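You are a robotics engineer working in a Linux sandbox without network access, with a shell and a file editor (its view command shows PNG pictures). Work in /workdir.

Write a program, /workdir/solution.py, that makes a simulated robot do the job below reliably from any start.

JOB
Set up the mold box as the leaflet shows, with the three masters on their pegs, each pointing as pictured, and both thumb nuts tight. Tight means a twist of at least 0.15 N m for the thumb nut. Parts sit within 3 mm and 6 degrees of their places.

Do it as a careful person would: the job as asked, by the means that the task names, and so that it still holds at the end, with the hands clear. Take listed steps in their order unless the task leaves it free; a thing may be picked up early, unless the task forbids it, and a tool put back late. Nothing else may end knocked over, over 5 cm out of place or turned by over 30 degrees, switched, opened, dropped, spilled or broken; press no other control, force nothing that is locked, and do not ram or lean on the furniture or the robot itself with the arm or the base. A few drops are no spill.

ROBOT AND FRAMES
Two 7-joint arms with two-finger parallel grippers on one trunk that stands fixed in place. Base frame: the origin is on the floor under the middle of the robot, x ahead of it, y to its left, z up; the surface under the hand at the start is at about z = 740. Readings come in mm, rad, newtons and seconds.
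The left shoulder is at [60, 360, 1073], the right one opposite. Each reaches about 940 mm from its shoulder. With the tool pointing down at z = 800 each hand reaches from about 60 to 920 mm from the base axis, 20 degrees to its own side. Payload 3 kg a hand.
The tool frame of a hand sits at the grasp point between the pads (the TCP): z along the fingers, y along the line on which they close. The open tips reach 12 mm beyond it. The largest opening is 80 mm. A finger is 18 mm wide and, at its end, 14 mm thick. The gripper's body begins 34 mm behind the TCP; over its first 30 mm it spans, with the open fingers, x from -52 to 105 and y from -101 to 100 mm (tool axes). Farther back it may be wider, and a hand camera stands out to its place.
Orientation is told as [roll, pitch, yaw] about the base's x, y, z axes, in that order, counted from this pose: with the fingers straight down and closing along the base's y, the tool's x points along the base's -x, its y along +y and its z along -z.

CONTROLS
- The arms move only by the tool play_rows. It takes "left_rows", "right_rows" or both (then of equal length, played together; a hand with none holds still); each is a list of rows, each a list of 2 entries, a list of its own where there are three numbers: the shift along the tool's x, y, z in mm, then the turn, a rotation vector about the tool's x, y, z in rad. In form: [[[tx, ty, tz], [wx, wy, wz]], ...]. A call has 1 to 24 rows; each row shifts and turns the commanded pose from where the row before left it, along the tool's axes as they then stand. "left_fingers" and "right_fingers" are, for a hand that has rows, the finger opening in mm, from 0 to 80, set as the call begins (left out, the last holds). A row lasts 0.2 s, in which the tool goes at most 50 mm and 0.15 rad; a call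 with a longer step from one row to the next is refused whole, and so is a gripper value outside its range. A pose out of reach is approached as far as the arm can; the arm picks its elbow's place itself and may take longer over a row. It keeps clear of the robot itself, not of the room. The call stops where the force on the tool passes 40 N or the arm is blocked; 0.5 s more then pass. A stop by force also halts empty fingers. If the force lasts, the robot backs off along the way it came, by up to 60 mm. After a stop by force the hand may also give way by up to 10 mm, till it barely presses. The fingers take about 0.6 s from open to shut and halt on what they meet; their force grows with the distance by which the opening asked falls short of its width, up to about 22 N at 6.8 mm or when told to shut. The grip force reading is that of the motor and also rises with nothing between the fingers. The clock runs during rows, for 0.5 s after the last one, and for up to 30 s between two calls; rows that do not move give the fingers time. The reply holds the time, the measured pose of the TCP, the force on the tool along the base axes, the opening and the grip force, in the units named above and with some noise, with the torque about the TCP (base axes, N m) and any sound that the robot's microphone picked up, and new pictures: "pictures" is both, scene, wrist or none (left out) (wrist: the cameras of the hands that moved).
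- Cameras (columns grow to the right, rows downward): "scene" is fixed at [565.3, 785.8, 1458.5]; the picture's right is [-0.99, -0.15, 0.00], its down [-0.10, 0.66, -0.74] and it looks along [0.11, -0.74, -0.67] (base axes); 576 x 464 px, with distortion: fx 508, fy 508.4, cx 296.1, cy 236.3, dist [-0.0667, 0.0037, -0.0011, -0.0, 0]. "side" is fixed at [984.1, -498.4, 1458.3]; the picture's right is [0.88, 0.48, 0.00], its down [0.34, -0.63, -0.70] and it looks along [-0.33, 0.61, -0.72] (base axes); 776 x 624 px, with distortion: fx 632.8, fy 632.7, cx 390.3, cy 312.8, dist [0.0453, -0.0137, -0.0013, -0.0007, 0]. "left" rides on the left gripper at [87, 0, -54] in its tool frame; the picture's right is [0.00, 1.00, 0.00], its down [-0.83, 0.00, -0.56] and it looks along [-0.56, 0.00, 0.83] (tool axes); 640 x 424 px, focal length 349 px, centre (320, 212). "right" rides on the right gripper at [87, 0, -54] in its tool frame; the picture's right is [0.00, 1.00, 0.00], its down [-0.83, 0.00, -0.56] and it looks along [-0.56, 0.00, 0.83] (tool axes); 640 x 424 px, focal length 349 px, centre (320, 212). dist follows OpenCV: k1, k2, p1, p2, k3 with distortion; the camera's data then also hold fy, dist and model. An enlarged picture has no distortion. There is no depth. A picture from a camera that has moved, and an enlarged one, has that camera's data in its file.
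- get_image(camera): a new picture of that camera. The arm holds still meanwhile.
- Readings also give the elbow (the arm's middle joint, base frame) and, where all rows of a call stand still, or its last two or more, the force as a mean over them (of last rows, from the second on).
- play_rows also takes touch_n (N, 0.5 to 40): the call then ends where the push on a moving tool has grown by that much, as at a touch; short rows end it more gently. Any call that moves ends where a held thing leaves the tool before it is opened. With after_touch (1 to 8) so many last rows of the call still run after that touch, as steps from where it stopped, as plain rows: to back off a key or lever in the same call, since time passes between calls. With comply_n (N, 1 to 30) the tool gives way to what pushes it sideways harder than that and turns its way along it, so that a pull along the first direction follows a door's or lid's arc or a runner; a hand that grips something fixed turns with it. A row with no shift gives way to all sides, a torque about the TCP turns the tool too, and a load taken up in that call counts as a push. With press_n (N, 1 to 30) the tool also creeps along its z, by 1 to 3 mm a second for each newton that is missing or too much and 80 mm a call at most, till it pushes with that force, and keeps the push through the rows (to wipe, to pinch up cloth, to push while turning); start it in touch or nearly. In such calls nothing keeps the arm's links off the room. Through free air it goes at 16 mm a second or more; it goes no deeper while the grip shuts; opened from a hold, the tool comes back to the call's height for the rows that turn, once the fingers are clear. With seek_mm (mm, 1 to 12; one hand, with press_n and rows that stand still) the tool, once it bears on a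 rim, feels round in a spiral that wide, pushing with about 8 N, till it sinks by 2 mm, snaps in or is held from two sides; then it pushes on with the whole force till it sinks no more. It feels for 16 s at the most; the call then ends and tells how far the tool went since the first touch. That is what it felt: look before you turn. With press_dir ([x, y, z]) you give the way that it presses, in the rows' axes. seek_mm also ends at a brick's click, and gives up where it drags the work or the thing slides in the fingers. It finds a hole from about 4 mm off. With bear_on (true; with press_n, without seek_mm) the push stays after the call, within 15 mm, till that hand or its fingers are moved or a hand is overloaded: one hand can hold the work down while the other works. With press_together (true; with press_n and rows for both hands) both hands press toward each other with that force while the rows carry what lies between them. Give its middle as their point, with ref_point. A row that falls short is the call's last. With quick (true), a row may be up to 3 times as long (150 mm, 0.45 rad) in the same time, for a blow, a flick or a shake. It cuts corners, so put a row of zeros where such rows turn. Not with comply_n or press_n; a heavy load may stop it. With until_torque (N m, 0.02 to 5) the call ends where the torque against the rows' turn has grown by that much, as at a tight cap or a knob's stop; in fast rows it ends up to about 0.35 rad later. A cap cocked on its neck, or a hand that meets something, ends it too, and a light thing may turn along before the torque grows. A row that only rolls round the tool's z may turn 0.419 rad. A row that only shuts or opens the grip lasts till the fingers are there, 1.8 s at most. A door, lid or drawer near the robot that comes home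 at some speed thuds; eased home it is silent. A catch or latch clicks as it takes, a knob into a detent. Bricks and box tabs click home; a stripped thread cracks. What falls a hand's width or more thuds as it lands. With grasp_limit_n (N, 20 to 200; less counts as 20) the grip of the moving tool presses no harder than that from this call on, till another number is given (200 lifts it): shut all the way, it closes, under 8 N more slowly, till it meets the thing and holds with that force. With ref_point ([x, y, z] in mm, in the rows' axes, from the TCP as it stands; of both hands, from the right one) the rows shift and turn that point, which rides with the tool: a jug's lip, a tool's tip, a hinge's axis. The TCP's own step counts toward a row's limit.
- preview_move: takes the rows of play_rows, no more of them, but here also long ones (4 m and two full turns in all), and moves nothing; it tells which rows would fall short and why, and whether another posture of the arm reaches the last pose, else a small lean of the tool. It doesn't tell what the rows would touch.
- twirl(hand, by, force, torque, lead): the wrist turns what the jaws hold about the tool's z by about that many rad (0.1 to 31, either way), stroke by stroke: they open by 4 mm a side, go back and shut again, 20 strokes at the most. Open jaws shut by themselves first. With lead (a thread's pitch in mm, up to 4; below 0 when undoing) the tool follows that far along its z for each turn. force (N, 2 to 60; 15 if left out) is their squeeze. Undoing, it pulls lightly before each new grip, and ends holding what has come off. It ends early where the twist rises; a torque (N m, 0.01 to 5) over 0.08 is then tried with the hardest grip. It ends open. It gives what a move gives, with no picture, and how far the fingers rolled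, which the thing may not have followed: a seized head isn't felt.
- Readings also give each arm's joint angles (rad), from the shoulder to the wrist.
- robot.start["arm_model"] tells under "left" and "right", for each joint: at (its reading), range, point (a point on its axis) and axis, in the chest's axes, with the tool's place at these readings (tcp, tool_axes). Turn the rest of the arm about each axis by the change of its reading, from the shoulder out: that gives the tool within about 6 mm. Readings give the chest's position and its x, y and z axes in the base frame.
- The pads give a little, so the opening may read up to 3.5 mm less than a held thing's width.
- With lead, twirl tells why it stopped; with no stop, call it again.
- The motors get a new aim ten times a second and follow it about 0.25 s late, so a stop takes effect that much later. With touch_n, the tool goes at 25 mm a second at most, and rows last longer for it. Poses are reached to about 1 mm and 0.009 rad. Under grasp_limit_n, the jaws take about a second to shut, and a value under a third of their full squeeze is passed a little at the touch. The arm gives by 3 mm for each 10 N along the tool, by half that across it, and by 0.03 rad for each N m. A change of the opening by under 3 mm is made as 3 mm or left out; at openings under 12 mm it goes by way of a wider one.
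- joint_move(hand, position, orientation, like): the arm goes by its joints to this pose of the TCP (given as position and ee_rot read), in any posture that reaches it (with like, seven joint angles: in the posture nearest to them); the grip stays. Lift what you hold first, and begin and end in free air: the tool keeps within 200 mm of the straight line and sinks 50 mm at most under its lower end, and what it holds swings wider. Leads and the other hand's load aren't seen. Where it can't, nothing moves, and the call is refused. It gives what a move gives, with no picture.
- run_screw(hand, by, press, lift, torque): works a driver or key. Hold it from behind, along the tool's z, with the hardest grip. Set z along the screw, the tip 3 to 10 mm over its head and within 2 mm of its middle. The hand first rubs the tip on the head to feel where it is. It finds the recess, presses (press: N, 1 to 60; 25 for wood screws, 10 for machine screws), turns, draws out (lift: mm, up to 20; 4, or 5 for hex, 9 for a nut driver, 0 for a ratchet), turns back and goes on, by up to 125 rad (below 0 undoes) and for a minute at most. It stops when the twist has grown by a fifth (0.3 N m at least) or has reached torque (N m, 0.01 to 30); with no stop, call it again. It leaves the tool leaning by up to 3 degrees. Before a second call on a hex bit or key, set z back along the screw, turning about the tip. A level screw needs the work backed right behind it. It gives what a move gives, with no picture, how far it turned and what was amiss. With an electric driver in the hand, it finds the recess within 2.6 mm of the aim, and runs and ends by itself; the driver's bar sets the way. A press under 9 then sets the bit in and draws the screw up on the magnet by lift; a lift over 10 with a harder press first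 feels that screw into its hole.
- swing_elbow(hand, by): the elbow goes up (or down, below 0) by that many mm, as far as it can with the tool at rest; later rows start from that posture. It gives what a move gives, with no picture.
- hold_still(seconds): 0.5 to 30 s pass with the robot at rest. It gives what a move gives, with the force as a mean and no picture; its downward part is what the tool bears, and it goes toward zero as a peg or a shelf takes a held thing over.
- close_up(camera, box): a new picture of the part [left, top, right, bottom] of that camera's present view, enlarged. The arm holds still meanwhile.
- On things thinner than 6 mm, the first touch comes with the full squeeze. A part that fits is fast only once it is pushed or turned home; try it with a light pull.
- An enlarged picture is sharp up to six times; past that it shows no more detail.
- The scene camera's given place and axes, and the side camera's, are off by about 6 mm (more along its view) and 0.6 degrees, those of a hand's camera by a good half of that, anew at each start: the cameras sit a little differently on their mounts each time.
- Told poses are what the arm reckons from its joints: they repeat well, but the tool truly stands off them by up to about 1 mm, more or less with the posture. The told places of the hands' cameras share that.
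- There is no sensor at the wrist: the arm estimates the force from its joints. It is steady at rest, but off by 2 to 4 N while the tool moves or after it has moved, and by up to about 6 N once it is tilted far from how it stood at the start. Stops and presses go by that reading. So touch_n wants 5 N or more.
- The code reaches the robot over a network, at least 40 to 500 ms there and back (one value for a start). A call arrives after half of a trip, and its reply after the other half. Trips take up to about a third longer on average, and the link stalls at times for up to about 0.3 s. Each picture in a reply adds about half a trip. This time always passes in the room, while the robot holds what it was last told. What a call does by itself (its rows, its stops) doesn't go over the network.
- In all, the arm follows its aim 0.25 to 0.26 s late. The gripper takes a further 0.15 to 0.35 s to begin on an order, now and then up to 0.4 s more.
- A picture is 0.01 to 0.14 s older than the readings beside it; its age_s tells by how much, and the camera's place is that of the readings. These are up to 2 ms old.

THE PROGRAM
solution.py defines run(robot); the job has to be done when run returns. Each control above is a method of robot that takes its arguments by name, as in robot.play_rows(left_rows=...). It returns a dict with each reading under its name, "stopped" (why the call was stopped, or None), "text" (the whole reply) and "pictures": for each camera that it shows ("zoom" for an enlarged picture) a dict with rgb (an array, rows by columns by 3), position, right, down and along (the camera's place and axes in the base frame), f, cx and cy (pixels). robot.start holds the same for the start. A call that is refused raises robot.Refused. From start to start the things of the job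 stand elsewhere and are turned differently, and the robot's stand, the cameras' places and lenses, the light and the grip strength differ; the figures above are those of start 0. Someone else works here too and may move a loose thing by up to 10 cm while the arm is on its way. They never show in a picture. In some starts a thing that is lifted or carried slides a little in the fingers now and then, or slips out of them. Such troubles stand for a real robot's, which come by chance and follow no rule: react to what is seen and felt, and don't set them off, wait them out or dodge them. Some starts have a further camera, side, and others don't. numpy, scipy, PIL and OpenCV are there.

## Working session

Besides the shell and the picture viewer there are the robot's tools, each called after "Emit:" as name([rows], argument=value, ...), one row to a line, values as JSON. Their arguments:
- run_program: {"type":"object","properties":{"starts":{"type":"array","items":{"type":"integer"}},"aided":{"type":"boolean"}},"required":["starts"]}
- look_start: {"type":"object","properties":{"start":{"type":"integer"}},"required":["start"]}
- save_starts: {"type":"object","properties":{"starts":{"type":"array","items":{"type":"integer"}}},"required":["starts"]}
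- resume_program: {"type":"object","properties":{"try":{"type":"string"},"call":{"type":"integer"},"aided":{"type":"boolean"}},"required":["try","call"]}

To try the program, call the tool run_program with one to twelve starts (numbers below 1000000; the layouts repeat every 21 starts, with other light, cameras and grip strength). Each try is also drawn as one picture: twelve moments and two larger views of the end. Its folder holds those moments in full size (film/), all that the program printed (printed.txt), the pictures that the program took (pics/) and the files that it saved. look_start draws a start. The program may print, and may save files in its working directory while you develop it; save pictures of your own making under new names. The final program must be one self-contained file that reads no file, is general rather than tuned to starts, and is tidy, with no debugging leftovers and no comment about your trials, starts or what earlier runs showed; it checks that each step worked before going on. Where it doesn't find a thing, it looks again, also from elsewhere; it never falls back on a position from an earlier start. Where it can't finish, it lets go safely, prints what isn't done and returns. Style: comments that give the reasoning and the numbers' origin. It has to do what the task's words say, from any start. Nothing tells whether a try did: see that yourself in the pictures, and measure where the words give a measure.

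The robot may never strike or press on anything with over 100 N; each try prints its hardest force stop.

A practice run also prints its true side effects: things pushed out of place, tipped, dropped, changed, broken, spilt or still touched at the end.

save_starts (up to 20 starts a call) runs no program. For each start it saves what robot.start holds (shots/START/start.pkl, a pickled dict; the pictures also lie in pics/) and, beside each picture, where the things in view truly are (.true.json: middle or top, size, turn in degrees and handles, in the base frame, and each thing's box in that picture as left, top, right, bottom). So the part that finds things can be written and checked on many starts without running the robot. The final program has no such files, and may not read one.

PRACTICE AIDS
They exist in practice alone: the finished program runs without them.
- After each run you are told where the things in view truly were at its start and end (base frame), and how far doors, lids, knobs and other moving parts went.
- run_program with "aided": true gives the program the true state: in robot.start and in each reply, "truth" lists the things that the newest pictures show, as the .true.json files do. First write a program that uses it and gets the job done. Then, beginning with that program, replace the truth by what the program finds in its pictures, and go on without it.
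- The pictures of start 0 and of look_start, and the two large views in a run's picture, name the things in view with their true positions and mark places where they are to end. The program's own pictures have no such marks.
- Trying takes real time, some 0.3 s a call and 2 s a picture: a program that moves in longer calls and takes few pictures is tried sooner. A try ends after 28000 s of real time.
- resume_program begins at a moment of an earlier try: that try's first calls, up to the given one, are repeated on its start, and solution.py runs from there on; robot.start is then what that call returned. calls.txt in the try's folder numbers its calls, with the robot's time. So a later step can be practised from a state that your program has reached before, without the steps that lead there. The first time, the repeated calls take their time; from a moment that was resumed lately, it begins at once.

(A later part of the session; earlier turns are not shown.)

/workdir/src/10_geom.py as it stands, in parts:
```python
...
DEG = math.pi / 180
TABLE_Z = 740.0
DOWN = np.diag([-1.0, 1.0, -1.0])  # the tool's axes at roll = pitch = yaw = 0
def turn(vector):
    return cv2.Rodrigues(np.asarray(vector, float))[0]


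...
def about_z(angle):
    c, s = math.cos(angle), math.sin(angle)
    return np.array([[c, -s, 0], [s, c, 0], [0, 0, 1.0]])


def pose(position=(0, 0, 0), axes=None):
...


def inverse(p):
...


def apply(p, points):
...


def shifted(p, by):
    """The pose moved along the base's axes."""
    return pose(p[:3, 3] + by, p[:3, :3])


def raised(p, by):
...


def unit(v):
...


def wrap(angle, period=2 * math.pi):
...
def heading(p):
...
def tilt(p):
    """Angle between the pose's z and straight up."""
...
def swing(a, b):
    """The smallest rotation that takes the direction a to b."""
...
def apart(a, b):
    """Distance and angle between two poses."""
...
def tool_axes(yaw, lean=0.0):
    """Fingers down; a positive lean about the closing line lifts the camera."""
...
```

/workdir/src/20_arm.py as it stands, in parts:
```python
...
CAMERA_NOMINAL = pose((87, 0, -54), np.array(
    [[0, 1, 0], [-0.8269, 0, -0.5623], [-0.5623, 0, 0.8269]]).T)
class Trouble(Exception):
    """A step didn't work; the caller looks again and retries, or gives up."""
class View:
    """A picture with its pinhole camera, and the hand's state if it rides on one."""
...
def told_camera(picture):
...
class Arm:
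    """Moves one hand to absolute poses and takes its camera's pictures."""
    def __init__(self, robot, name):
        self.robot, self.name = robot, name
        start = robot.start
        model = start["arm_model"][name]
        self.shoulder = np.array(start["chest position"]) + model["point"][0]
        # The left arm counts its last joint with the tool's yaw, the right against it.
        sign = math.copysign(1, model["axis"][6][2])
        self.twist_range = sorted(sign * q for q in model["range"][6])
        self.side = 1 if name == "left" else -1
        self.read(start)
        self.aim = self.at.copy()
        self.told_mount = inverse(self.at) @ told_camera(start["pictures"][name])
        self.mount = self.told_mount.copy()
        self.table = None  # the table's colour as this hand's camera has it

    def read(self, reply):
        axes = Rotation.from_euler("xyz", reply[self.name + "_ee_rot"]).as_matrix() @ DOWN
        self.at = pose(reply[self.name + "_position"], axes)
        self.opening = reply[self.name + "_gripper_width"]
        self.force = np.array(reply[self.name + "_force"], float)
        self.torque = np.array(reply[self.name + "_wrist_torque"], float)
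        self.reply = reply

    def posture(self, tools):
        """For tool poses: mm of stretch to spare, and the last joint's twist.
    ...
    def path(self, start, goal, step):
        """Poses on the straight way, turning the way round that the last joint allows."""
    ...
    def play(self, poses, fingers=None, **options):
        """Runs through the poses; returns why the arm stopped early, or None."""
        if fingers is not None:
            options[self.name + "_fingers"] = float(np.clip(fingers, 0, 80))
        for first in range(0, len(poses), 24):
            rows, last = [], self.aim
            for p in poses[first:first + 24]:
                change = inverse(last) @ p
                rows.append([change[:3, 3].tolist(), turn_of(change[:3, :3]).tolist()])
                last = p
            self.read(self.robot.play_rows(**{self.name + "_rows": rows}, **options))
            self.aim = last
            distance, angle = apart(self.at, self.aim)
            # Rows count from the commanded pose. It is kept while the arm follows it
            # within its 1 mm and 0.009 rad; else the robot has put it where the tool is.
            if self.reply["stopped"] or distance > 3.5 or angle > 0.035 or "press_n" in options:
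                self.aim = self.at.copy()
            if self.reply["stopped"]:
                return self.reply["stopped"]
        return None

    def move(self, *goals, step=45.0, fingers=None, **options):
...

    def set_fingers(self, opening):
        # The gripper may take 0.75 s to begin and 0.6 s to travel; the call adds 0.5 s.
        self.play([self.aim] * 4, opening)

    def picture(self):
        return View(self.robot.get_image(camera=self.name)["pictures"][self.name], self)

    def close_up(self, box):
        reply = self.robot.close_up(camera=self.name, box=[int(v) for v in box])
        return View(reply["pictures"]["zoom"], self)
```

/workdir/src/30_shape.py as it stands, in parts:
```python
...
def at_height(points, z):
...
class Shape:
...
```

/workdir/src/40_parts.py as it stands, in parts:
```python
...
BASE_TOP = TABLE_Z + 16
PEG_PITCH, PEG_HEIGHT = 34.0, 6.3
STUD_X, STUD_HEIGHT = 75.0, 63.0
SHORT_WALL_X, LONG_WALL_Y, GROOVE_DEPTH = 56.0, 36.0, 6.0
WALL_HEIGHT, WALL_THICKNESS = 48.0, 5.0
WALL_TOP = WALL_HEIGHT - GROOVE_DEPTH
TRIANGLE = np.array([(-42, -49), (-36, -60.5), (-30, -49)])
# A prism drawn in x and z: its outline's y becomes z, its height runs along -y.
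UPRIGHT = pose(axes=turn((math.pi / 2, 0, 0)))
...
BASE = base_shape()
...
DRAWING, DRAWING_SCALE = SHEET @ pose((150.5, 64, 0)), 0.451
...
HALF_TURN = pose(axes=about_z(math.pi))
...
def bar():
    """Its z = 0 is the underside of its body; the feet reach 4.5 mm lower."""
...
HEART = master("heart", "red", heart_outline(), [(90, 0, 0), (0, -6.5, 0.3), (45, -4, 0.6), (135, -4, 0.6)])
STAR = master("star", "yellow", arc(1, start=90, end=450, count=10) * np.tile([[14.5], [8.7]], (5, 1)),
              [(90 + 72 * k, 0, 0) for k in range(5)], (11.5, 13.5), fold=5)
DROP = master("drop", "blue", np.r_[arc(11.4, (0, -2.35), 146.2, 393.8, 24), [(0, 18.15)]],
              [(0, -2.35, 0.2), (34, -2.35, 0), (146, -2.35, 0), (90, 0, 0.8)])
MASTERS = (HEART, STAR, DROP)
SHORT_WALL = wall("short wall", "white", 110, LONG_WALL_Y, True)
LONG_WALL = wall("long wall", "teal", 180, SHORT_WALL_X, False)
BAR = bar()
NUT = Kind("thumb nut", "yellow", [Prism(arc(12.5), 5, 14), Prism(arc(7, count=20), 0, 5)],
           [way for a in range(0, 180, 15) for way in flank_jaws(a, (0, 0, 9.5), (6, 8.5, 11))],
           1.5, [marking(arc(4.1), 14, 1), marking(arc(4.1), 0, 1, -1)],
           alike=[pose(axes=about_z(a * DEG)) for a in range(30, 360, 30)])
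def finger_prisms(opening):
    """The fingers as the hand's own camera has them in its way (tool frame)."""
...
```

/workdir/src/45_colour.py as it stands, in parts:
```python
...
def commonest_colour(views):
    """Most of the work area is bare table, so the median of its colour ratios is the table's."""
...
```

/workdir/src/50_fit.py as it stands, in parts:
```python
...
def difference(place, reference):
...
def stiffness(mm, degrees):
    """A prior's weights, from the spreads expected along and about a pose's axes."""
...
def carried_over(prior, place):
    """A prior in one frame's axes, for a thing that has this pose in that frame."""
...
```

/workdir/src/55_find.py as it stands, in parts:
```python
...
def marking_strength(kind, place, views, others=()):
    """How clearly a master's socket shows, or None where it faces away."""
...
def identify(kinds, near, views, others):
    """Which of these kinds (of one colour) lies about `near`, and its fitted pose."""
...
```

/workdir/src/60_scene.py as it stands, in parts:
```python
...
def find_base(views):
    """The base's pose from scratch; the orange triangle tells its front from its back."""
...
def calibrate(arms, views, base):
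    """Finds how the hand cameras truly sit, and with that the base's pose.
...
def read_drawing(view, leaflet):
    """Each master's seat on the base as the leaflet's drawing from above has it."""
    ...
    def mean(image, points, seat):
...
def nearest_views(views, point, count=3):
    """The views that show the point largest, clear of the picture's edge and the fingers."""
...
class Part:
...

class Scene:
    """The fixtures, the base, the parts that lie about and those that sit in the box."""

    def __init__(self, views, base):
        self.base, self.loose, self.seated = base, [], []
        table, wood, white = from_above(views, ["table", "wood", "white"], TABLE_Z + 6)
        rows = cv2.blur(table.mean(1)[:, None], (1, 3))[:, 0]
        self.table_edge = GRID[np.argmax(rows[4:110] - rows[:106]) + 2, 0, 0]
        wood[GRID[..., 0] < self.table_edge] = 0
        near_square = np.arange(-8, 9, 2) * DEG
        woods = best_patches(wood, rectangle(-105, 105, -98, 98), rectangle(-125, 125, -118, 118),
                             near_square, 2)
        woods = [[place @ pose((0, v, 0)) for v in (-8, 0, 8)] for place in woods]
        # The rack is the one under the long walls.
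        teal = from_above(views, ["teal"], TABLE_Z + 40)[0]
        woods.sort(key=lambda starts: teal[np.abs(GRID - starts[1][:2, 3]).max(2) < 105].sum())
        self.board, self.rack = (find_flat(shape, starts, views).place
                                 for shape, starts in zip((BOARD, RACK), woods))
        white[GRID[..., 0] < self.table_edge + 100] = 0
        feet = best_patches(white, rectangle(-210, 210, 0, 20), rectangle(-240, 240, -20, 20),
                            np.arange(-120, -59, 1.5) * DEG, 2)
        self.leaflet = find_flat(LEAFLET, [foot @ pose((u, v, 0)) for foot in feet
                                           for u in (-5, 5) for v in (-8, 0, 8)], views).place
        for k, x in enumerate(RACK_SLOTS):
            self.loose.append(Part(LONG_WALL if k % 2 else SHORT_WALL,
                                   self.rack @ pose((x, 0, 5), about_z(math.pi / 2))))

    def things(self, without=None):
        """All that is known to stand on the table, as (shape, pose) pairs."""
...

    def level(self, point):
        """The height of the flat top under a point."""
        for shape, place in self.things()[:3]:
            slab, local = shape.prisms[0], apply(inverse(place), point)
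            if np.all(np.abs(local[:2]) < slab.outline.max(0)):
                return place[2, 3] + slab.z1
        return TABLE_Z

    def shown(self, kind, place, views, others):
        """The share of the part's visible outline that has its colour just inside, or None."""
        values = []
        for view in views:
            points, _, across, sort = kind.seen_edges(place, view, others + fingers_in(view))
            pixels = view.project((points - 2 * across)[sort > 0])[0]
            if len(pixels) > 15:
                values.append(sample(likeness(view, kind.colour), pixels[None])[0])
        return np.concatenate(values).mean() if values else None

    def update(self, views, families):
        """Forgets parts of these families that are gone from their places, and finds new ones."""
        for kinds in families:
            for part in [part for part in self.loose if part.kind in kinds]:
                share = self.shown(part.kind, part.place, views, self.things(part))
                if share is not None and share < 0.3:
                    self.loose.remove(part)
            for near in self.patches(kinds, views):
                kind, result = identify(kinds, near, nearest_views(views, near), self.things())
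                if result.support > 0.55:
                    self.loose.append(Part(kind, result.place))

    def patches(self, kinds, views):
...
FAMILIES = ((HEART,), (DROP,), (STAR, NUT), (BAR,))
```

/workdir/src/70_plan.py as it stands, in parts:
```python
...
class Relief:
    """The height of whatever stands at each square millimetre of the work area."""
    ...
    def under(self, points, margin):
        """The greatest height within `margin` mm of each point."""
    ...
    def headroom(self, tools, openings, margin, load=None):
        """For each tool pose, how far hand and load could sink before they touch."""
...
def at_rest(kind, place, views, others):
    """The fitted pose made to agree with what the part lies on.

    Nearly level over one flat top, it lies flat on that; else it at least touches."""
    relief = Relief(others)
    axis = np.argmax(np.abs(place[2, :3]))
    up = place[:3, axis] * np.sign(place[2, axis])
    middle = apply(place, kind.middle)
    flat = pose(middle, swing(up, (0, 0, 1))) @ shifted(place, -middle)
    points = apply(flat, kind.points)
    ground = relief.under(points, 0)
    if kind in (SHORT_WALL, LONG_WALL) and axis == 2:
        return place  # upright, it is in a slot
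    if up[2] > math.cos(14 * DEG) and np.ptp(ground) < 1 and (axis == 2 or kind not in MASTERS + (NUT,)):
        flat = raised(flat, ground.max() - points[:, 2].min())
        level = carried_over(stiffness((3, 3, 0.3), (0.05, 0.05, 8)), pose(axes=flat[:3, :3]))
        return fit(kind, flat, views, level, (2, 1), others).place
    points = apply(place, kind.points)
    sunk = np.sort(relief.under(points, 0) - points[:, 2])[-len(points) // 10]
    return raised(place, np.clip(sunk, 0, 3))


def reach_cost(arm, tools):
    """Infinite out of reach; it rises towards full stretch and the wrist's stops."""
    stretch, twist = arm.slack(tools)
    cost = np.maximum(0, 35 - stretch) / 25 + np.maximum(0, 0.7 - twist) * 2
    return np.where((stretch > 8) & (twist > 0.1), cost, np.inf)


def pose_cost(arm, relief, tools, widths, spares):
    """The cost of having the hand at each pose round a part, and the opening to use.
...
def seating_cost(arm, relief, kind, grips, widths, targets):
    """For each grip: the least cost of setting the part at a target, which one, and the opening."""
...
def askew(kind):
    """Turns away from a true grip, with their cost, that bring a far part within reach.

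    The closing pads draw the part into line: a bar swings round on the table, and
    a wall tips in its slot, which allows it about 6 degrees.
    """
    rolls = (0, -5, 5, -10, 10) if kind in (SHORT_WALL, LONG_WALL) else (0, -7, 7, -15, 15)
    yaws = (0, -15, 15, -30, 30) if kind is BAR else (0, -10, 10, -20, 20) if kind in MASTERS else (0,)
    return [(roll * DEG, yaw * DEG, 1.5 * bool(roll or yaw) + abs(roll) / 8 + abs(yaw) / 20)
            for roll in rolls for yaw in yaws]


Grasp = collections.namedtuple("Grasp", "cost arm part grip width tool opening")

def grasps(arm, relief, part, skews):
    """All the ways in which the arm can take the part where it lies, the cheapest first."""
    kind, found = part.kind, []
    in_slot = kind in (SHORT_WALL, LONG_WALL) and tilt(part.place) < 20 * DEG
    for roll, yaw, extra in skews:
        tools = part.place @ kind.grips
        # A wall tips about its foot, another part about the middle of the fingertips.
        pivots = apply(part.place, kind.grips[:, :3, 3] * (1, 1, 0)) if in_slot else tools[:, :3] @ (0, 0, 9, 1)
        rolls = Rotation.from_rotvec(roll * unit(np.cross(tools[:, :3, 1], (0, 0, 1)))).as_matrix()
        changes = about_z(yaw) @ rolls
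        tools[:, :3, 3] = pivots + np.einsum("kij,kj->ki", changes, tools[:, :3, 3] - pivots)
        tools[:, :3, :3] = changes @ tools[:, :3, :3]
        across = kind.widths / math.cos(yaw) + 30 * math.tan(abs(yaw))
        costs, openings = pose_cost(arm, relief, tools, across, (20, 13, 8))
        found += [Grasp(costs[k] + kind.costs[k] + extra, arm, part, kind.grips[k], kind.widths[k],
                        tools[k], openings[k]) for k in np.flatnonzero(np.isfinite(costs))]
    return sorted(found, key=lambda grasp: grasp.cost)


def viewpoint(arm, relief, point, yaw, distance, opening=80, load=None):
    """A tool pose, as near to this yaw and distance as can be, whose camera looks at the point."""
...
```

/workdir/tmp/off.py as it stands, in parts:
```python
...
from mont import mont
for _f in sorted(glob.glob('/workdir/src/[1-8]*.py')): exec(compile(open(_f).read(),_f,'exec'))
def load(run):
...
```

```bash
cd /workdir; export OMP_NUM_THREADS=1 OPENBLAS_NUM_THREADS=1; python - <<'E'
p='src/20_arm.py'; s=open(p).read()
s=s.replace('''        self.table = None  # the table's colour as this hand's camera has it
''','''        self.table = None  # the table's colour as this hand's camera has it
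        self.load = None  # the part in the fingers, its pose in the tool's frame
''')
s=s.replace('''    def set_fingers(self, opening):''','''    def creep(self, goal, step=10.0, **options):
        """A short move that allows for the lag of half a millimetre that friction leaves."""
        return self.move(goal @ inverse(self.at) @ self.aim, step=step, **options)

    def press(self, force, rows=3, **options):
        """Pushes straight down with this force, however the tool leans."""
        return self.play([self.aim] * rows, press_n=force, press_dir=(-self.aim[2, :3]).tolist(), **options)

    def set_fingers(self, opening):''')
s=s.replace('''            self.aim = last
            distance''','''            self.aim = last
            if self.reply["stopped"] or options.keys() & {"press_n"}: log("   <", self.name, said(self.reply))  #DBG
            distance''')
s=s.replace('''        return View(self.robot.get_image(camera=self.name)["pictures"][self.name], self)
''','''        reply = self.robot.get_image(camera=self.name)
        return keep(View(reply["pictures"][self.name], self), reply)  #DBG
        return View(reply["pictures"][self.name], self)
''')
s=s.replace('''        return View(reply["pictures"]["zoom"], self)
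''','''        return keep(View(reply["pictures"]["zoom"], self), reply)  #DBG
        return View(reply["pictures"]["zoom"], self)
''')
s=s.replace('''    def close_up(self, box):
        reply = self.robot.close_up(camera=self.name, box=[int(v) for v in box])
''','''    def close_up(self, point, radius):
        """An enlarged picture of what lies within the radius of the point."""
        x, y, depth = apply(inverse(self.at @ self.mount), point)
        f, size = self.lens
        # It gains detail up to six times.
        half = size * np.clip(f * radius / depth / size[1], 1 / 12, 1 / 2)
        middle = np.clip(f * np.array([x, y]) / depth + size / 2, half, size - half)
        reply = self.robot.close_up(camera=self.name, box=[int(v) for v in (*(middle - half), *(middle + half))])
''')
s=s.replace('''        self.told_mount = inverse(self.at) @ told_camera(start["pictures"][name])
''','''        picture = start["pictures"][name]
        self.lens = picture["f"], np.array(np.shape(picture["rgb"])[1::-1])
        self.told_mount = inverse(self.at) @ told_camera(picture)
''')
open(p,'w').write(s)

p='src/70_plan.py'; s=open(p).read()
s=s.replace('''def grasps(arm, relief, part, skews):
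    """All the ways in which the arm can take the part where it lies, the cheapest first."""''','''def grasps(arm, relief, part, skews, later=0.0):
    """The ways in which the arm can take the part; `later` is what each grip will cost after."""''')
s=s.replace('''        found += [Grasp(costs[k] + kind.costs[k] + extra, arm, part, kind.grips[k], kind.widths[k],
                        tools[k], openings[k]) for k in np.flatnonzero(np.isfinite(costs))]
    return sorted(found, key=lambda grasp: grasp.cost)
''','''        costs += kind.costs + later + extra
        found += [Grasp(costs[k], arm, part, kind.grips[k], kind.widths[k], tools[k], openings[k])
                  for k in np.flatnonzero(np.isfinite(costs))]
    return found
''')
s=s.replace('''    cost = np.maximum(0, 35 - stretch) / 25 + np.maximum(0, 0.7 - twist) * 2
''','''    across = np.maximum(0, -arm.side * tools[..., 1, 3] - 50)
    cost = np.maximum(0, 35 - stretch) / 25 + np.maximum(0, 0.7 - twist) * 2 + across / 150
''').replace('it rises towards full stretch and the wrist\'s stops."""','it rises near full stretch and the wrist\'s stops, and across the body."""')
open(p,'w').write(s)
E
cat > src/05_dbg.py <<'E'
import pickle, time, traceback  #DBG
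def log(*a):  #DBG
    with open('log.txt', 'a') as fh: print(f'[{CLOCK[0]:.0f}]', *a, file=fh)  #DBG
CLOCK = [0]; SEEN = []  #DBG
def said(reply):  #DBG
    keys = ('clock', 'left_', 'right_', 'chest')  #DBG
    return ' | '.join(l for l in reply['text'].splitlines() if l.strip() and not l.startswith(keys))[:330]  #DBG
def keep(view, reply):  #DBG
    view.truth = reply.get('truth'); view.number = len(SEEN); SEEN.append(1)  #DBG
    d = {k: v for k, v in view.__dict__.items() if k not in ('rgb', 'cache')}  #DBG
    d['png'] = cv2.imencode('.jpg', view.rgb.astype(np.uint8), [1, 97, cv2.IMWRITE_JPEG_SAMPLING_FACTOR, cv2.IMWRITE_JPEG_SAMPLING_FACTOR_444])[1]  #DBG
    with open('views.pkl', 'ab') as fh: pickle.dump(d, fh)  #DBG
    return view  #DBG
def note(tag, view, **kw):  #DBG
    with open('notes.pkl', 'ab') as fh: pickle.dump(dict(tag=tag, number=view.number, **kw), fh)  #DBG
def fmt(p, ref=None):  #DBG
    d = difference(p, np.eye(4) if ref is None else ref)  #DBG
    return '(%.1f %.1f %.1f | %.1f %.1f %.1f)' % (*d[:3], *(d[3:] / DEG))  #DBG
def versus(kind, place, view):  #DBG
    c = apply(place, kind.middle if kind is not BASE else (0, 0, 23.5))  #DBG
    T = [t for t in view.truth or [] if getattr(kind, 'name', 'base') in t['name']]  #DBG
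    if not T: return ''  #DBG
    t = min(T, key=lambda t: np.linalg.norm(c - t['centre']))  #DBG
    return 'true-est %s dyaw %.0f tilt %s' % ((t['centre'] - c).round(1).tolist(), wrap(t['yaw'] * DEG - heading(place)) / DEG, t['tilt'])  #DBG
E
sed -i 's/^        self.reply = reply$/        self.reply = reply\n        CLOCK[0] = reply["clock"]  #DBG/' src/20_arm.py
cat > src/80_work.py <<'E'
# ---------------------------------------------------------------------------
# Moving about and looking
# ---------------------------------------------------------------------------


def yaw_of(tool):
    return heading(tool[:3, :3] @ DOWN)


def bearing(arm, point):
    return math.atan2(*(point[:2] - arm.shoulder[:2])[::-1])


def load_points(arm):
    return arm.load and apply(arm.load.place, arm.load.kind.points[::3])


class Looker:
    """Moves the hands clear of all that is known, and keeps that knowledge up to date."""

    def __init__(self, robot):
        self.robot, self.scene = robot, None
        self.arms = [Arm(robot, "left"), Arm(robot, "right")]

    def other(self, arm):
        return self.arms[arm is self.arms[0]]

    def relief(self, without=None):
        return Relief(self.scene.things(without) if self.scene else [])

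    def check(self, arm, stop):
        """Raises Trouble if a move was stopped or the fingers have shut on nothing."""
        if arm.load and arm.opening < 2:
            self.lose(arm)
        if stop:
            raise Trouble(f"the {arm.name} arm stopped: {stop}")

    def lose(self, arm):
        load, arm.load = arm.load, None
        self.scene.last_seen[load.kind] = apply(arm.at, load.middle) * (1, 1, 0) + (0, 0, BASE_TOP)
        raise Trouble(f"the {load.kind.name} slipped out of the fingers")

    def travel(self, arm, goal, fingers=None):
        """Goes straight to the goal if there is room, else up, across and down."""
        relief, ends = self.relief(), [arm.aim, goal]
        while True:
            way = np.array(ends[:1] + arm.path(*ends, 7))
            room = relief.headroom(way, max(arm.opening, fingers or 0), 10, load_points(arm)).min()
            level = min(end[2, 3] for end in ends) + 10
            if room > 12 or level > 1100:
                break
            ends = [raised(end, max(0, level - end[2, 3])) for end in ends]
        poses, last = [], arm.aim
        for end, step in zip(ends + [goal], (25, 30 if arm.load else 45, 20)):
            if apart(last, end) > (0, 1e-3):
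                poses += arm.path(last, end, step) + [end]  # the pause keeps the corner sharp
                last = end
        self.check(arm, arm.play(poses, fingers))

    def use(self, arm):
        """Takes the other hand out of this one's way."""
        self.park(self.other(arm))

    def park(self, arm):
        home = pose((380, 400 * arm.side, 1070), tool_axes(0))
        if apart(arm.at, home)[0] > 20:
            self.travel(arm, home)

    def look_at(self, arm, point, yaw, distance, fingers=None):
        """A picture with the point in its middle."""
        self.use(arm)
        tool = viewpoint(arm, self.relief(), point, yaw, distance, load=load_points(arm))
        if tool is None:
            raise Trouble(f"the {arm.name} arm has no view of {np.round(point)}")
        self.travel(arm, tool, fingers)
        return arm.picture()

    def overview(self, arm, shift=0):
        """Four pictures from 340 mm up, which cover this arm's half of the table."""
        self.use(arm)
        views = []
        for x, y, lean in ((520, 330, 0.15), (680, 330, 0), (680, 100, 0), (520, 100, 0.15)):
            self.travel(arm, pose((x - shift, arm.side * (y + 2 * shift), 1080), tool_axes(0, lean)))
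            views.append(arm.picture())
        return views

    def survey(self):
        """Finds the base, calibrates the cameras on it, and finds all the rest."""
        views = []
        for arm in self.arms:
            own = self.overview(arm)
            arm.table = commonest_colour(own)
            for view in own:
                view.table = arm.table
            views += own
        base = find_base(views)
        close = [self.look_at(arm, base[:3, 3], bearing(arm, base[:3, 3]) + off, 250)
                 for arm in self.arms[::-1] for off in (-0.9, 0.9)]
        base = calibrate(self.arms, views + close, base)
        log("base", fmt(base), versus(BASE, base, close[-1]), [fmt(a.mount, a.told_mount) for a in self.arms])  #DBG
        self.scene = Scene(views, base)
        self.scene.update(views, FAMILIES)
        log("loose", [(p.kind.name, p.middle.round().tolist()) for p in self.scene.loose])  #DBG

    def read_leaflet(self):
        """The masters' seats, from a close view of the leaflet's drawing."""
        drawing = self.scene.leaflet @ DRAWING
        point, facing = drawing[:3, 3], math.atan2(-drawing[1, 2], -drawing[0, 2])
        arms = sorted(self.arms, key=lambda arm: np.linalg.norm(point - arm.shoulder))
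        for arm, off, distance in ((arms[0], 0, 260), (arms[1], 0, 300), (arms[0], 0.4, 200), (arms[0], -0.4, 200)):
            try:
                self.look_at(arm, point, facing + off, distance)
                return read_drawing(arm.close_up(point, 60), self.scene.leaflet)
            except Trouble as trouble:
                print(trouble)
        raise Trouble("the leaflet can't be read")

    def track_base(self, arm, view):
        """Refits the base in this view. Its height is left a little free, as the arm's
        own reckoning is off by up to a millimetre in a way that changes with its posture."""
        scene = self.scene
        flat = pose((*scene.base[:2, 3], BASE_TOP), about_z(heading(scene.base)))
        others = scene.things()[1:] + ([(arm.load.kind, view.tool @ arm.load.place)] if arm.load else [])
        result = fit(BASE, scene.base, [view], stiffness((4, 4, 1), (0.2, 0.2, 2)), (5, 2, 1, 0.6), others, flat)
        log("  base", view.number, "%.2f/%d" % (result.support, result.count), fmt(result.place, scene.base), versus(BASE, result.place, view))  #DBG
        note("base", view, place=result.place)  #DBG
        if result.support < 0.55 or result.count < 25:
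            raise Trouble("the base is not where it was")
        scene.base = result.place

    def track_load(self, arm, view, spread):
        """Refits the held part in this view; it may have slid down or turned between the pads."""
        load = arm.load
        starts = [view.tool @ load.place]
        prior = carried_over(spread, load.place)
        result = fit(load.kind, starts[0], [view], prior, (2.5, 1.2, 0.7))
        if result.support < 0.75:
            prior = carried_over(stiffness((3, 1, 3), (3, 8, 6)), load.place)
            starts = [raised(view.tool @ pose((x, 0, 0), turn((0, angle * DEG, 0))) @ load.place, -drop)
                      for x in (0, -5, 5) for drop in (0, 5) for angle in (0, -12, 12)]
            result = max([result] + [fit(load.kind, start, [view], prior, (4, 2, 1, 0.7)) for start in starts],
                         key=lambda result: result.support)
        place = inverse(view.tool) @ result.place
        log("  load", view.number, "%.2f/%d" % (result.support, result.count), fmt(place, load.place), "w", arm.opening, versus(load.kind, result.place, view))  #DBG
        note("load", view, kind=load.kind.name, place=result.place)  #DBG
        if result.support < 0.5:
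            raise Trouble(f"the {load.kind.name} isn't in the fingers as it should be")
        load.place = place

    def locate(self, part, views):
        """Refits a loose part in close views."""
        kind, others = part.kind, self.scene.things(part)
        result = fit(kind, part.place, views, stiffness(3, 5), (4, 2, 1), others)
        if result.support < 0.85 and not in_slot(part):
            result = max(result, identify([kind], part.middle, views, others)[1], key=lambda r: r.support)
        log("  locate", kind.name, [v.number for v in views], "%.2f/%d" % (result.support, result.count), result.place is not None and fmt(result.place, part.place))  #DBG
        if result.support < 0.6:
            self.scene.forget(part)
            raise Trouble(f"the {kind.name} is not where it was")
        # Unless the socket shows, it is taken to be where it was before.
        turns = kind.looks[:max(1, len(kind.looks) // 2)]
        place = min((result.place @ t for t in turns), key=lambda p: apart(p, part.place)[1])
        part.place = at_rest(kind, place, views, others)
        log("      at", fmt(part.place), versus(kind, part.place, views[-1]))  #DBG
        for v in views: note("locate", v, kind=kind.name, place=part.place)  #DBG

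    def search(self, kind):
        """Looks for a missing part: round where it was last seen, then over the whole table."""
        family = [kinds for kinds in FAMILIES if kind in kinds]
        point = self.scene.last_seen.pop(kind, None)
        if point is not None:
            arm = min(self.arms, key=lambda arm: np.linalg.norm(point - arm.shoulder))
            self.scene.update([self.look_at(arm, point, bearing(arm, point) + off, 330, 80)
                               for off in (-0.9, 0, 0.9)], family)
        for shift in (0, 40):
            if not self.scene.lying(kind):
                self.scene.update([view for arm in self.arms for view in self.overview(arm, shift)], FAMILIES)
        if not self.scene.lying(kind):
            raise Trouble(f"no {kind.name} can be found")


E
cat > src/85_job.py <<'E'
# ---------------------------------------------------------------------------
# The job
# ---------------------------------------------------------------------------

# How far above its seat a part first meets what guides it.
ENTRY = {SHORT_WALL: GROOVE_DEPTH, LONG_WALL: WALL_HEIGHT, BAR: STUD_HEIGHT - WALL_TOP,
         NUT: STUD_HEIGHT - BAR_TOP, **{kind: PEG_HEIGHT for kind in MASTERS}}
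REGRIP = 8.0  # the cost of a grip that has to be changed before the part can be seated


class Job(Looker):
    def steps(self, drawn):
        """The leaflet's order: masters, short walls, long walls, bars, nuts; the farther of two first."""
        steps = [(kind, drawn[kind]) for kind in (STAR, HEART, DROP)]
        quarter = about_z(math.pi / 2)
        for kind, seat in ((SHORT_WALL, pose((SHORT_WALL_X, 0, -GROOVE_DEPTH), quarter)),
                           (LONG_WALL, pose((0, LONG_WALL_Y, -GROOVE_DEPTH))),
                           (BAR, pose((STUD_X, 0, WALL_TOP), quarter)),
                           (NUT, pose((STUD_X, 0, BAR_TOP)))):
            steps += sorted([(kind, seat), (kind, HALF_TURN @ seat)],
                            key=lambda step: -(self.scene.base @ step[1])[0, 3])
        return steps

    def seat_costs(self, arm, relief, kind, seat, grips, widths):
        return seating_cost(arm, relief, kind, grips, widths, [self.scene.base @ seat @ t for t in kind.alike])

    def choose(self, parts, seat, current=None):
        """The best grasp of one of the parts, with what it will cost to seat it from there."""
        kind, found = parts[0].kind, []
        reliefs = [self.relief(part) for part in parts]
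        later = [np.minimum(REGRIP, self.seat_costs(arm, reliefs[0], kind, seat, kind.grips, kind.widths)[0])
                 for arm in self.arms]
        for skews in (askew(kind)[:1], askew(kind)[1:]):
            if min((grasp.cost for grasp in found), default=np.inf) > 4:
                found += [grasp for part, relief in zip(parts, reliefs) for arm, costs in zip(self.arms, later)
                          for grasp in grasps(arm, relief, part, skews, costs)]
        if not found:
            raise Trouble(f"the {kind.name} can't be gripped where it lies")
        found = sorted(found, key=lambda grasp: grasp.cost)[:60]
        if current is None:
            return found[0]
        return min(found, key=lambda g: g.cost + 2 * (g.arm is not current.arm) + apart(g.tool, current.tool)[1])

    def take(self, kind, seat):
        """Looks at a part from two sides, grips and lifts it. Returns the arm."""
        if not self.scene.lying(kind):
            self.search(kind)
        grasp, views = self.choose(self.scene.lying(kind), seat), []
        for _ in range(4):
            arm, part = grasp.arm, grasp.part
            log(" grasp", kind.name, arm.name, "cost %.1f" % grasp.cost, "grip", fmt(grasp.grip @ pose(axes=DOWN)), "open %.0f" % grasp.opening)  #DBG
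            if not views or views[-1].hand != arm.name:
                aside = 0.9 if arm.posture(grasp.tool)[1] < np.mean(arm.twist_range) else -0.9
                views = [self.look_at(arm, part.middle, yaw_of(grasp.tool) + aside, 200, 80)]
            self.travel(arm, raised(grasp.tool, 65))
            views.append(arm.picture())
            self.locate(part, views[-3:])
            planned, grasp = grasp, self.choose([part], seat, grasp)
            if grasp.arm is arm and np.all(np.less(apart(grasp.tool, planned.tool), (20, 0.4))):
                self.grip(grasp)
                return arm
        raise Trouble(f"no steady plan to grip the {kind.name}")

    def grip(self, grasp):
        arm, part, kind = grasp.arm, grasp.part, grasp.part.kind
        # The fingers come in along their own plane, as nearly from above as that is.
        closing = grasp.tool[:3, 1]
        near = shifted(grasp.tool, 18 * unit((0, 0, 1) - closing[2] * closing))
        self.check(arm, arm.move(raised(near, 45), fingers=grasp.opening))
        self.check(arm, arm.move(near, step=20))
        arm.creep(grasp.tool, touch_n=9)
        log("  at grasp", fmt(arm.at, grasp.tool))  #DBG
        self.scene.forget(part)
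        if apart(arm.at, grasp.tool)[0] < 3.5:
            arm.set_fingers(0)
        # The pads give: the opening reads up to 3.5 mm less than the width.
        if not -5 < arm.opening - grasp.width < 5:
            log("  width", arm.opening, grasp.width)  #DBG
            self.let_go(arm, grasp.opening)
            raise Trouble(f"the fingers missed the {kind.name}")
        # The pads draw the part into line, but leave it where it is along them.
        place = inverse(grasp.grip)
        place[[0, 2], 3] += (inverse(arm.at) @ grasp.tool)[[0, 2], 3]
        arm.load = Part(kind, place)
        rise = 62 if in_slot(part) else 30
        self.check(arm, arm.move(raised(arm.aim, 8), step=4) or arm.move(raised(arm.aim, rise - 8), step=15))
        self.track_load(arm, arm.picture(), stiffness((1.5, 0.7, 1), (2, 3, 5)))

    def let_go(self, arm, opening):
        """Opens the fingers and draws the hand up out of the way."""
        load, arm.load = arm.load, None
        arm.set_fingers(opening)
        part = load and Part(load.kind, arm.at @ load.place)
        self.check(arm, arm.move(raised(arm.aim, 15), step=5) or arm.move(raised(arm.aim, 45), step=20))
        return part

    def find_socket(self, arm):
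        """Shows the star's underside to the other hand's camera: only one of its five
        points lies square to the socket."""
        other, load = self.other(arm), arm.load
        point = np.array([560, 30 * arm.side, 980])
        for slope in (25, 10):
            facing = np.array([0, -arm.side * math.cos(slope * DEG), -math.sin(slope * DEG)])
            tools = np.array([pose(point, swing((0, 0, -1), facing) @ about_z(spin)) @ inverse(load.place)
                              for spin in np.arange(0, 360, 15) * DEG])
            self.travel(arm, tools[np.argmin(reach_cost(arm, tools) + 5 * tools[:, 2, 2])])
            camera = pose(axes=tool_axes(arm.side * math.pi / 2, -60 * DEG)) @ CAMERA_NOMINAL
            self.travel(other, shifted(camera, point - 260 * camera[:3, 2] - camera[:3, 3]) @ inverse(CAMERA_NOMINAL))
            view = other.close_up(point, 35)
            fingers = [(Shape(finger_prisms(arm.opening), 30), arm.at)]
            result = fit(STAR, arm.at @ load.place, [view], stiffness(3, 3), (5, 2.5, 1.2, 0.7), fingers)
            scores = [marking_strength(STAR, result.place @ t, [view], fingers) or 0 for t in STAR.looks[:5]]
            log("  socket", view.number, "%.2f" % result.support, fmt(result.place, arm.at @ load.place), np.round(scores, 2))  #DBG
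            note("socket", view, kind="star", place=result.place @ STAR.looks[np.argmax(scores)])  #DBG
            if result.support > 0.5 and sorted(scores)[-2] < 0.8 * max(scores) - 0.02:
                load.place = load.place @ STAR.looks[np.argmax(scores)]
                self.park(other)
                return
        raise Trouble("the star's socket can't be made out")

    def plan_seating(self, arm, seat):
        """The pose on the base in which this grip can seat the part and the opening to let go, or None."""
        kind = arm.load.kind
        costs, which, openings = self.seat_costs(arm, self.relief(), kind, seat, inverse(arm.load.place)[None],
                                                 np.array([arm.opening + 0.7]))
        return (seat @ kind.alike[which[0]], openings[0]) if np.isfinite(costs[0]) else None

    def put_aside(self, arm, seat):
        """Sets the part down on a free spot, turned so that it can be gripped for its seat."""
        load, kind, relief = arm.load, arm.load.kind, self.relief()
        grip = inverse(load.place)
        spots = at_height(np.mgrid[self.scene.table_edge + 60:800:25, -400:400:25].reshape(2, -1).T, TABLE_Z)
        spots = spots[relief.under(spots, round(kind.radius) + 28) == TABLE_Z]
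        wanted = (self.scene.base[:3, 3] + (600, 0, TABLE_Z)) / 2
        spots = spots[np.argsort(np.linalg.norm(spots - wanted, axis=1))[:50]] - (0, 0, kind.corners[:, 2].min())
        places = np.array([pose(spot, about_z(yaw)) for spot in spots for yaw in np.arange(0, 360, 20) * DEG])
        costs = np.full(len(places), np.inf)
        for second in self.arms:
            later = kind.costs + self.seat_costs(second, relief, kind, seat, kind.grips, kind.widths)[0]
            for k in np.argsort(later)[:12]:
                costs = np.minimum(costs, later[k] + reach_cost(second, places @ kind.grips[k]))
        costs += np.linalg.norm(places[:, :3, 3] - wanted, axis=1) / 100
        # A part tipped by up to 30 degrees falls flat when it is let go.
        options = []
        for tip in (0, -15, 15, -30, 30):
            tipped = pose(axes=turn(tip * DEG * grip[:3, 1]))
            tipped[2, 3] = kind.corners[:, 2].min() - apply(tipped, kind.corners)[:, 2].min()
            tools = places @ tipped @ grip
            now, openings = pose_cost(arm, relief, raised_all(tools, 1.5), np.full(len(tools), arm.opening), (14,))
            k = np.argmin(costs + now)
            options.append((costs[k] + now[k] + abs(tip) / 8, tools[k], openings[k], places[k]))
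        cost, tool, opening, place = min(options, key=lambda option: option[0])
        log(" aside", kind.name, "cost %.1f" % cost, fmt(place))  #DBG
        if not np.isfinite(cost):
            raise Trouble(f"there is no way to set the {kind.name} down")
        self.travel(arm, raised(tool, 15))
        arm.creep(raised(tool, -2), touch_n=6)
        self.let_go(arm, opening)
        self.scene.loose.append(Part(kind, place))

    def insert(self, arm, seat, opening):
        """Lines the part up over its seat by sight, then lowers it by touch."""
        load, kind, scene = arm.load, arm.load.kind, self.scene

        def tool(height):
            return raised(scene.base @ seat @ inverse(load.place), height)

        self.travel(arm, tool(ENTRY[kind] + 22))
        for height in (10, 3):
            view = arm.picture()
            self.track_load(arm, view, stiffness((0.5, 0.3, 0.5), 1))
            self.track_base(arm, view)
            self.check(arm, arm.creep(tool(ENTRY[kind] + height)))
        log("  hover", fmt(arm.at @ load.place, raised(scene.base @ seat, ENTRY[kind] + 3)))  #DBG
        arm.creep(tool(-2), touch_n=7)
        log("  down", fmt(arm.at @ load.place, scene.base @ seat), arm.force)  #DBG
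        if kind is NUT:
            self.tighten(arm)
        elif arm.at[2, 3] > tool(1.5)[2, 3]:
            arm.press(12, seek_mm=4)
            log("  sought", fmt(arm.at @ load.place, scene.base @ seat), arm.force)  #DBG
        arm.load = None
        self.let_go(arm, opening)
        self.confirm(arm, kind, seat)

    def tighten(self, arm):
        for _ in range(6):
            arm.read(self.robot.twirl(hand=arm.name, by=31, force=20, torque=0.25, lead=1.0))
            arm.aim = arm.at.copy()
            log("  twirl", fmt(arm.at), arm.opening, arm.torque, arm.reply["stopped"], said(arm.reply))  #DBG
            if arm.reply["stopped"]:
                return

    def confirm(self, arm, kind, seat):
        """Checks in a picture that the part sits in its seat; if not, it counts as loose again."""
        scene, view = self.scene, arm.picture()
        others = scene.things()
        scene.seated.append((kind, seat))
        self.track_base(arm, view)
        result = fit(kind, scene.base @ seat, [view], stiffness(1.5, 3), (3, 1.5, 0.8), others)
        log("  confirm", kind.name, view.number, "%.2f/%d" % (result.support, result.count), fmt(result.place, scene.base @ seat), versus(kind, scene.base @ seat, view))  #DBG
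        note("confirm", view, kind=kind.name, place=result.place)  #DBG
        distance, angle = apart(result.place, scene.base @ seat)
        if result.support < 0.5 or distance > 2.5 or angle > 6 * DEG:
            scene.seated.pop()
            scene.loose.append(Part(kind, result.place))
            raise Trouble(f"the {kind.name} is not in its seat")

    def fit_part(self, kind, seat):
        arm = next((arm for arm in self.arms if arm.load), None)
        for _ in range(4):
            arm = arm or self.take(kind, seat)
            if kind is STAR:
                self.find_socket(arm)
            plan = self.plan_seating(arm, seat)
            if plan:
                return self.insert(arm, *plan)
            arm = self.put_aside(arm, seat)
        raise Trouble(f"no grip was found that seats the {kind.name}")

    def work(self):
        self.survey()
        drawn = self.read_leaflet()
        log("drawn", {k.name: fmt(s) for k, s in drawn.items()})  #DBG
        for kind, seat in self.steps(drawn):
            for _ in range(3):
                log("STEP", kind.name, fmt(seat))  #DBG
                try:
                    self.fit_part(kind, seat)
                    break
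                except Trouble as trouble:
                    log("TROUBLE", trouble)  #DBG
                    print(trouble)
            else:
                raise Trouble(f"the {kind.name} could not be fitted")
        for arm in self.arms:
            self.park(arm)


def run(robot):
    job = Job(robot)
    try:
        job.work()
        log("DONE")  #DBG
    except Trouble as trouble:
        log("GAVE UP", trouble)  #DBG
        print("Not done:", trouble)
    except Exception: log("CRASH", traceback.format_exc())  #DBG
E
python - <<'E'
p='/workdir/src/60_scene.py'; s=open(p).read()
s=s.replace('''class Scene:
''','''def in_slot(part):
    return part.kind in WALLS and tilt(part.place) < 20 * DEG


class Scene:
''')
s=s.replace('''        self.base, self.loose, self.seated = base, [], []
''','''        self.base, self.loose, self.seated, self.last_seen = base, [], [], {}
''')
old=s[s.index("    def level(self, point):"):s.index("    def shown(self")]
s=s.replace(old,'''    def lying(self, kind):
        return [part for part in self.loose if part.kind is kind]

    def forget(self, part):
        self.loose.remove(part)
        self.last_seen[part.kind] = part.middle

''')
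s=s.replace('''                    self.loose.remove(part)
            for near''','''                    self.forget(part)
            for near''')
s=s.replace('''                kind, result = identify(kinds, near, nearest_views(views, near), self.things())
                if result.support > 0.55:
                    self.loose.append(Part(kind, result.place))
''','''                own, others = nearest_views(views, near), self.things()
                kind, result = identify(kinds, near, own, others)
                if result.support > 0.55:
                    self.loose.append(Part(kind, at_rest(kind, result.place, own, others)))
''')
open(p,'w').write(s)
p='/workdir/src/40_parts.py'; s=open(p).read()
s=s.replace("WALL_TOP = WALL_HEIGHT - GROOVE_DEPTH\n","WALL_TOP = WALL_HEIGHT - GROOVE_DEPTH\nBAR_TOP = WALL_TOP + 9.5\n")
s=s.replace("BAR = bar()\n","WALLS = (SHORT_WALL, LONG_WALL)\nBAR = bar()\n")
open(p,'w').write(s)
p='/workdir/src/70_plan.py'; s=open(p).read()
s=s.replace("kind in (SHORT_WALL, LONG_WALL) and axis == 2","kind in WALLS and axis == 2").replace("if kind in (SHORT_WALL, LONG_WALL) else","if kind in WALLS else")
s=s.replace("    in_slot = kind in (SHORT_WALL, LONG_WALL) and tilt(part.place) < 20 * DEG\n","").replace("if in_slot else","if in_slot(part) else")
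open(p,'w').write(s)
p='/workdir/src/10_geom.py'; s=open(p).read()
s=s.replace('''    """The pose moved along the base's axes."""
    return pose(p[:3, 3] + by, p[:3, :3])
''','''    """The pose, or each of an array of them, moved along the base's axes."""
    return pose(by) @ p
''')
open(p,'w').write(s)
E
sed -i 's/raised_all(tools/raised(tools/' src/85_job.py
cat > build.py <<'E'
import sys,glob,re
src=''.join(open(f).read() for f in sorted(glob.glob('/workdir/src/*.py')))
if 'final' in sys.argv: src=''.join(l for l in src.splitlines(True) if '#DBG' not in l)
src=src.rstrip()+'\n'
compile(src,'solution.py','exec'); open('/workdir/solution.py','w').write(src); print(len(src.splitlines()),'lines')
E
sed -i "s#src/\[1-8\]\*.py#src/[0-8]*.py#" tmp/off.py
python build.py; python -m pyflakes solution.py 2>&1 | head
```

```text
1837 lines
python3.13: No module named pyflakes
```

Emit:
run_program(starts=[6], aided=true)

```text
start 6: the program ran to its end; ended at 865 s after 421 calls; force stops 0; side effects: none; picture: runs/007_start6/film.png
truly, at the start (base frame, mm): mold base middle [638.0, 187.0, 779.0], turned 173.0 degrees; heart master middle [823.0, -184.0, 748.0], turned 32.0 degrees; star master middle [814.0, 172.0, 748.0], turned -38.0 degrees; drop master middle [627.0, -246.0, 748.0], turned -139.0 degrees; short wall middle [624.0, 390.0, 769.0], turned -90.0 degrees; long wall middle [678.0, 390.0, 769.0], turned -90.0 degrees; clamp bar middle [774.0, -35.0, 758.0], turned 144.0 degrees; short wall middle [732.0, 390.0, 769.0], turned -90.0 degrees; long wall middle [786.0, 390.0, 769.0], turned -90.0 degrees; clamp bar middle [546.0, 26.0, 747.0], turned 143.0 degrees; thumb nut middle [673.0, -89.0, 755.0], turned -65.0 degrees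; thumb nut middle [591.0, -154.0, 748.0], turned -18.0 degrees
truly, at the end (base frame, mm): mold base middle [638.0, 186.0, 779.0], turned 172.0 degrees; heart master middle [672.0, 181.0, 764.0], turned 172.0 degrees; star master middle [638.0, 185.0, 764.0], turned 172.0 degrees; drop master middle [604.0, 188.0, 764.0], turned 172.0 degrees; short wall middle [693.0, 178.0, 772.0], turned -98.0 degrees; long wall middle [643.0, 222.0, 772.0], turned -8.0 degrees; clamp bar middle [565.0, 197.0, 799.0], turned 82.0 degrees; short wall middle [583.0, 193.0, 772.0], turned -98.0 degrees; long wall middle [633.0, 150.0, 772.0], turned -8.0 degrees; clamp bar middle [712.0, 177.0, 799.0], turned 82.0 degrees; thumb nut middle [713.0, 176.0, 813.0], turned -82.0 degrees; thumb nut middle [611.0, 212.0, 779.0], turned 118.0 degrees
the heart isn't in the fingers as it should be
the heart isn't in the fingers as it should be
the clamp bar is not in its seat
the thumb nut slipped out of the fingers
the thumb nut is not in its seat
the thumb nut is not in its seat
Not done: the thumb nut could not be fitted
```

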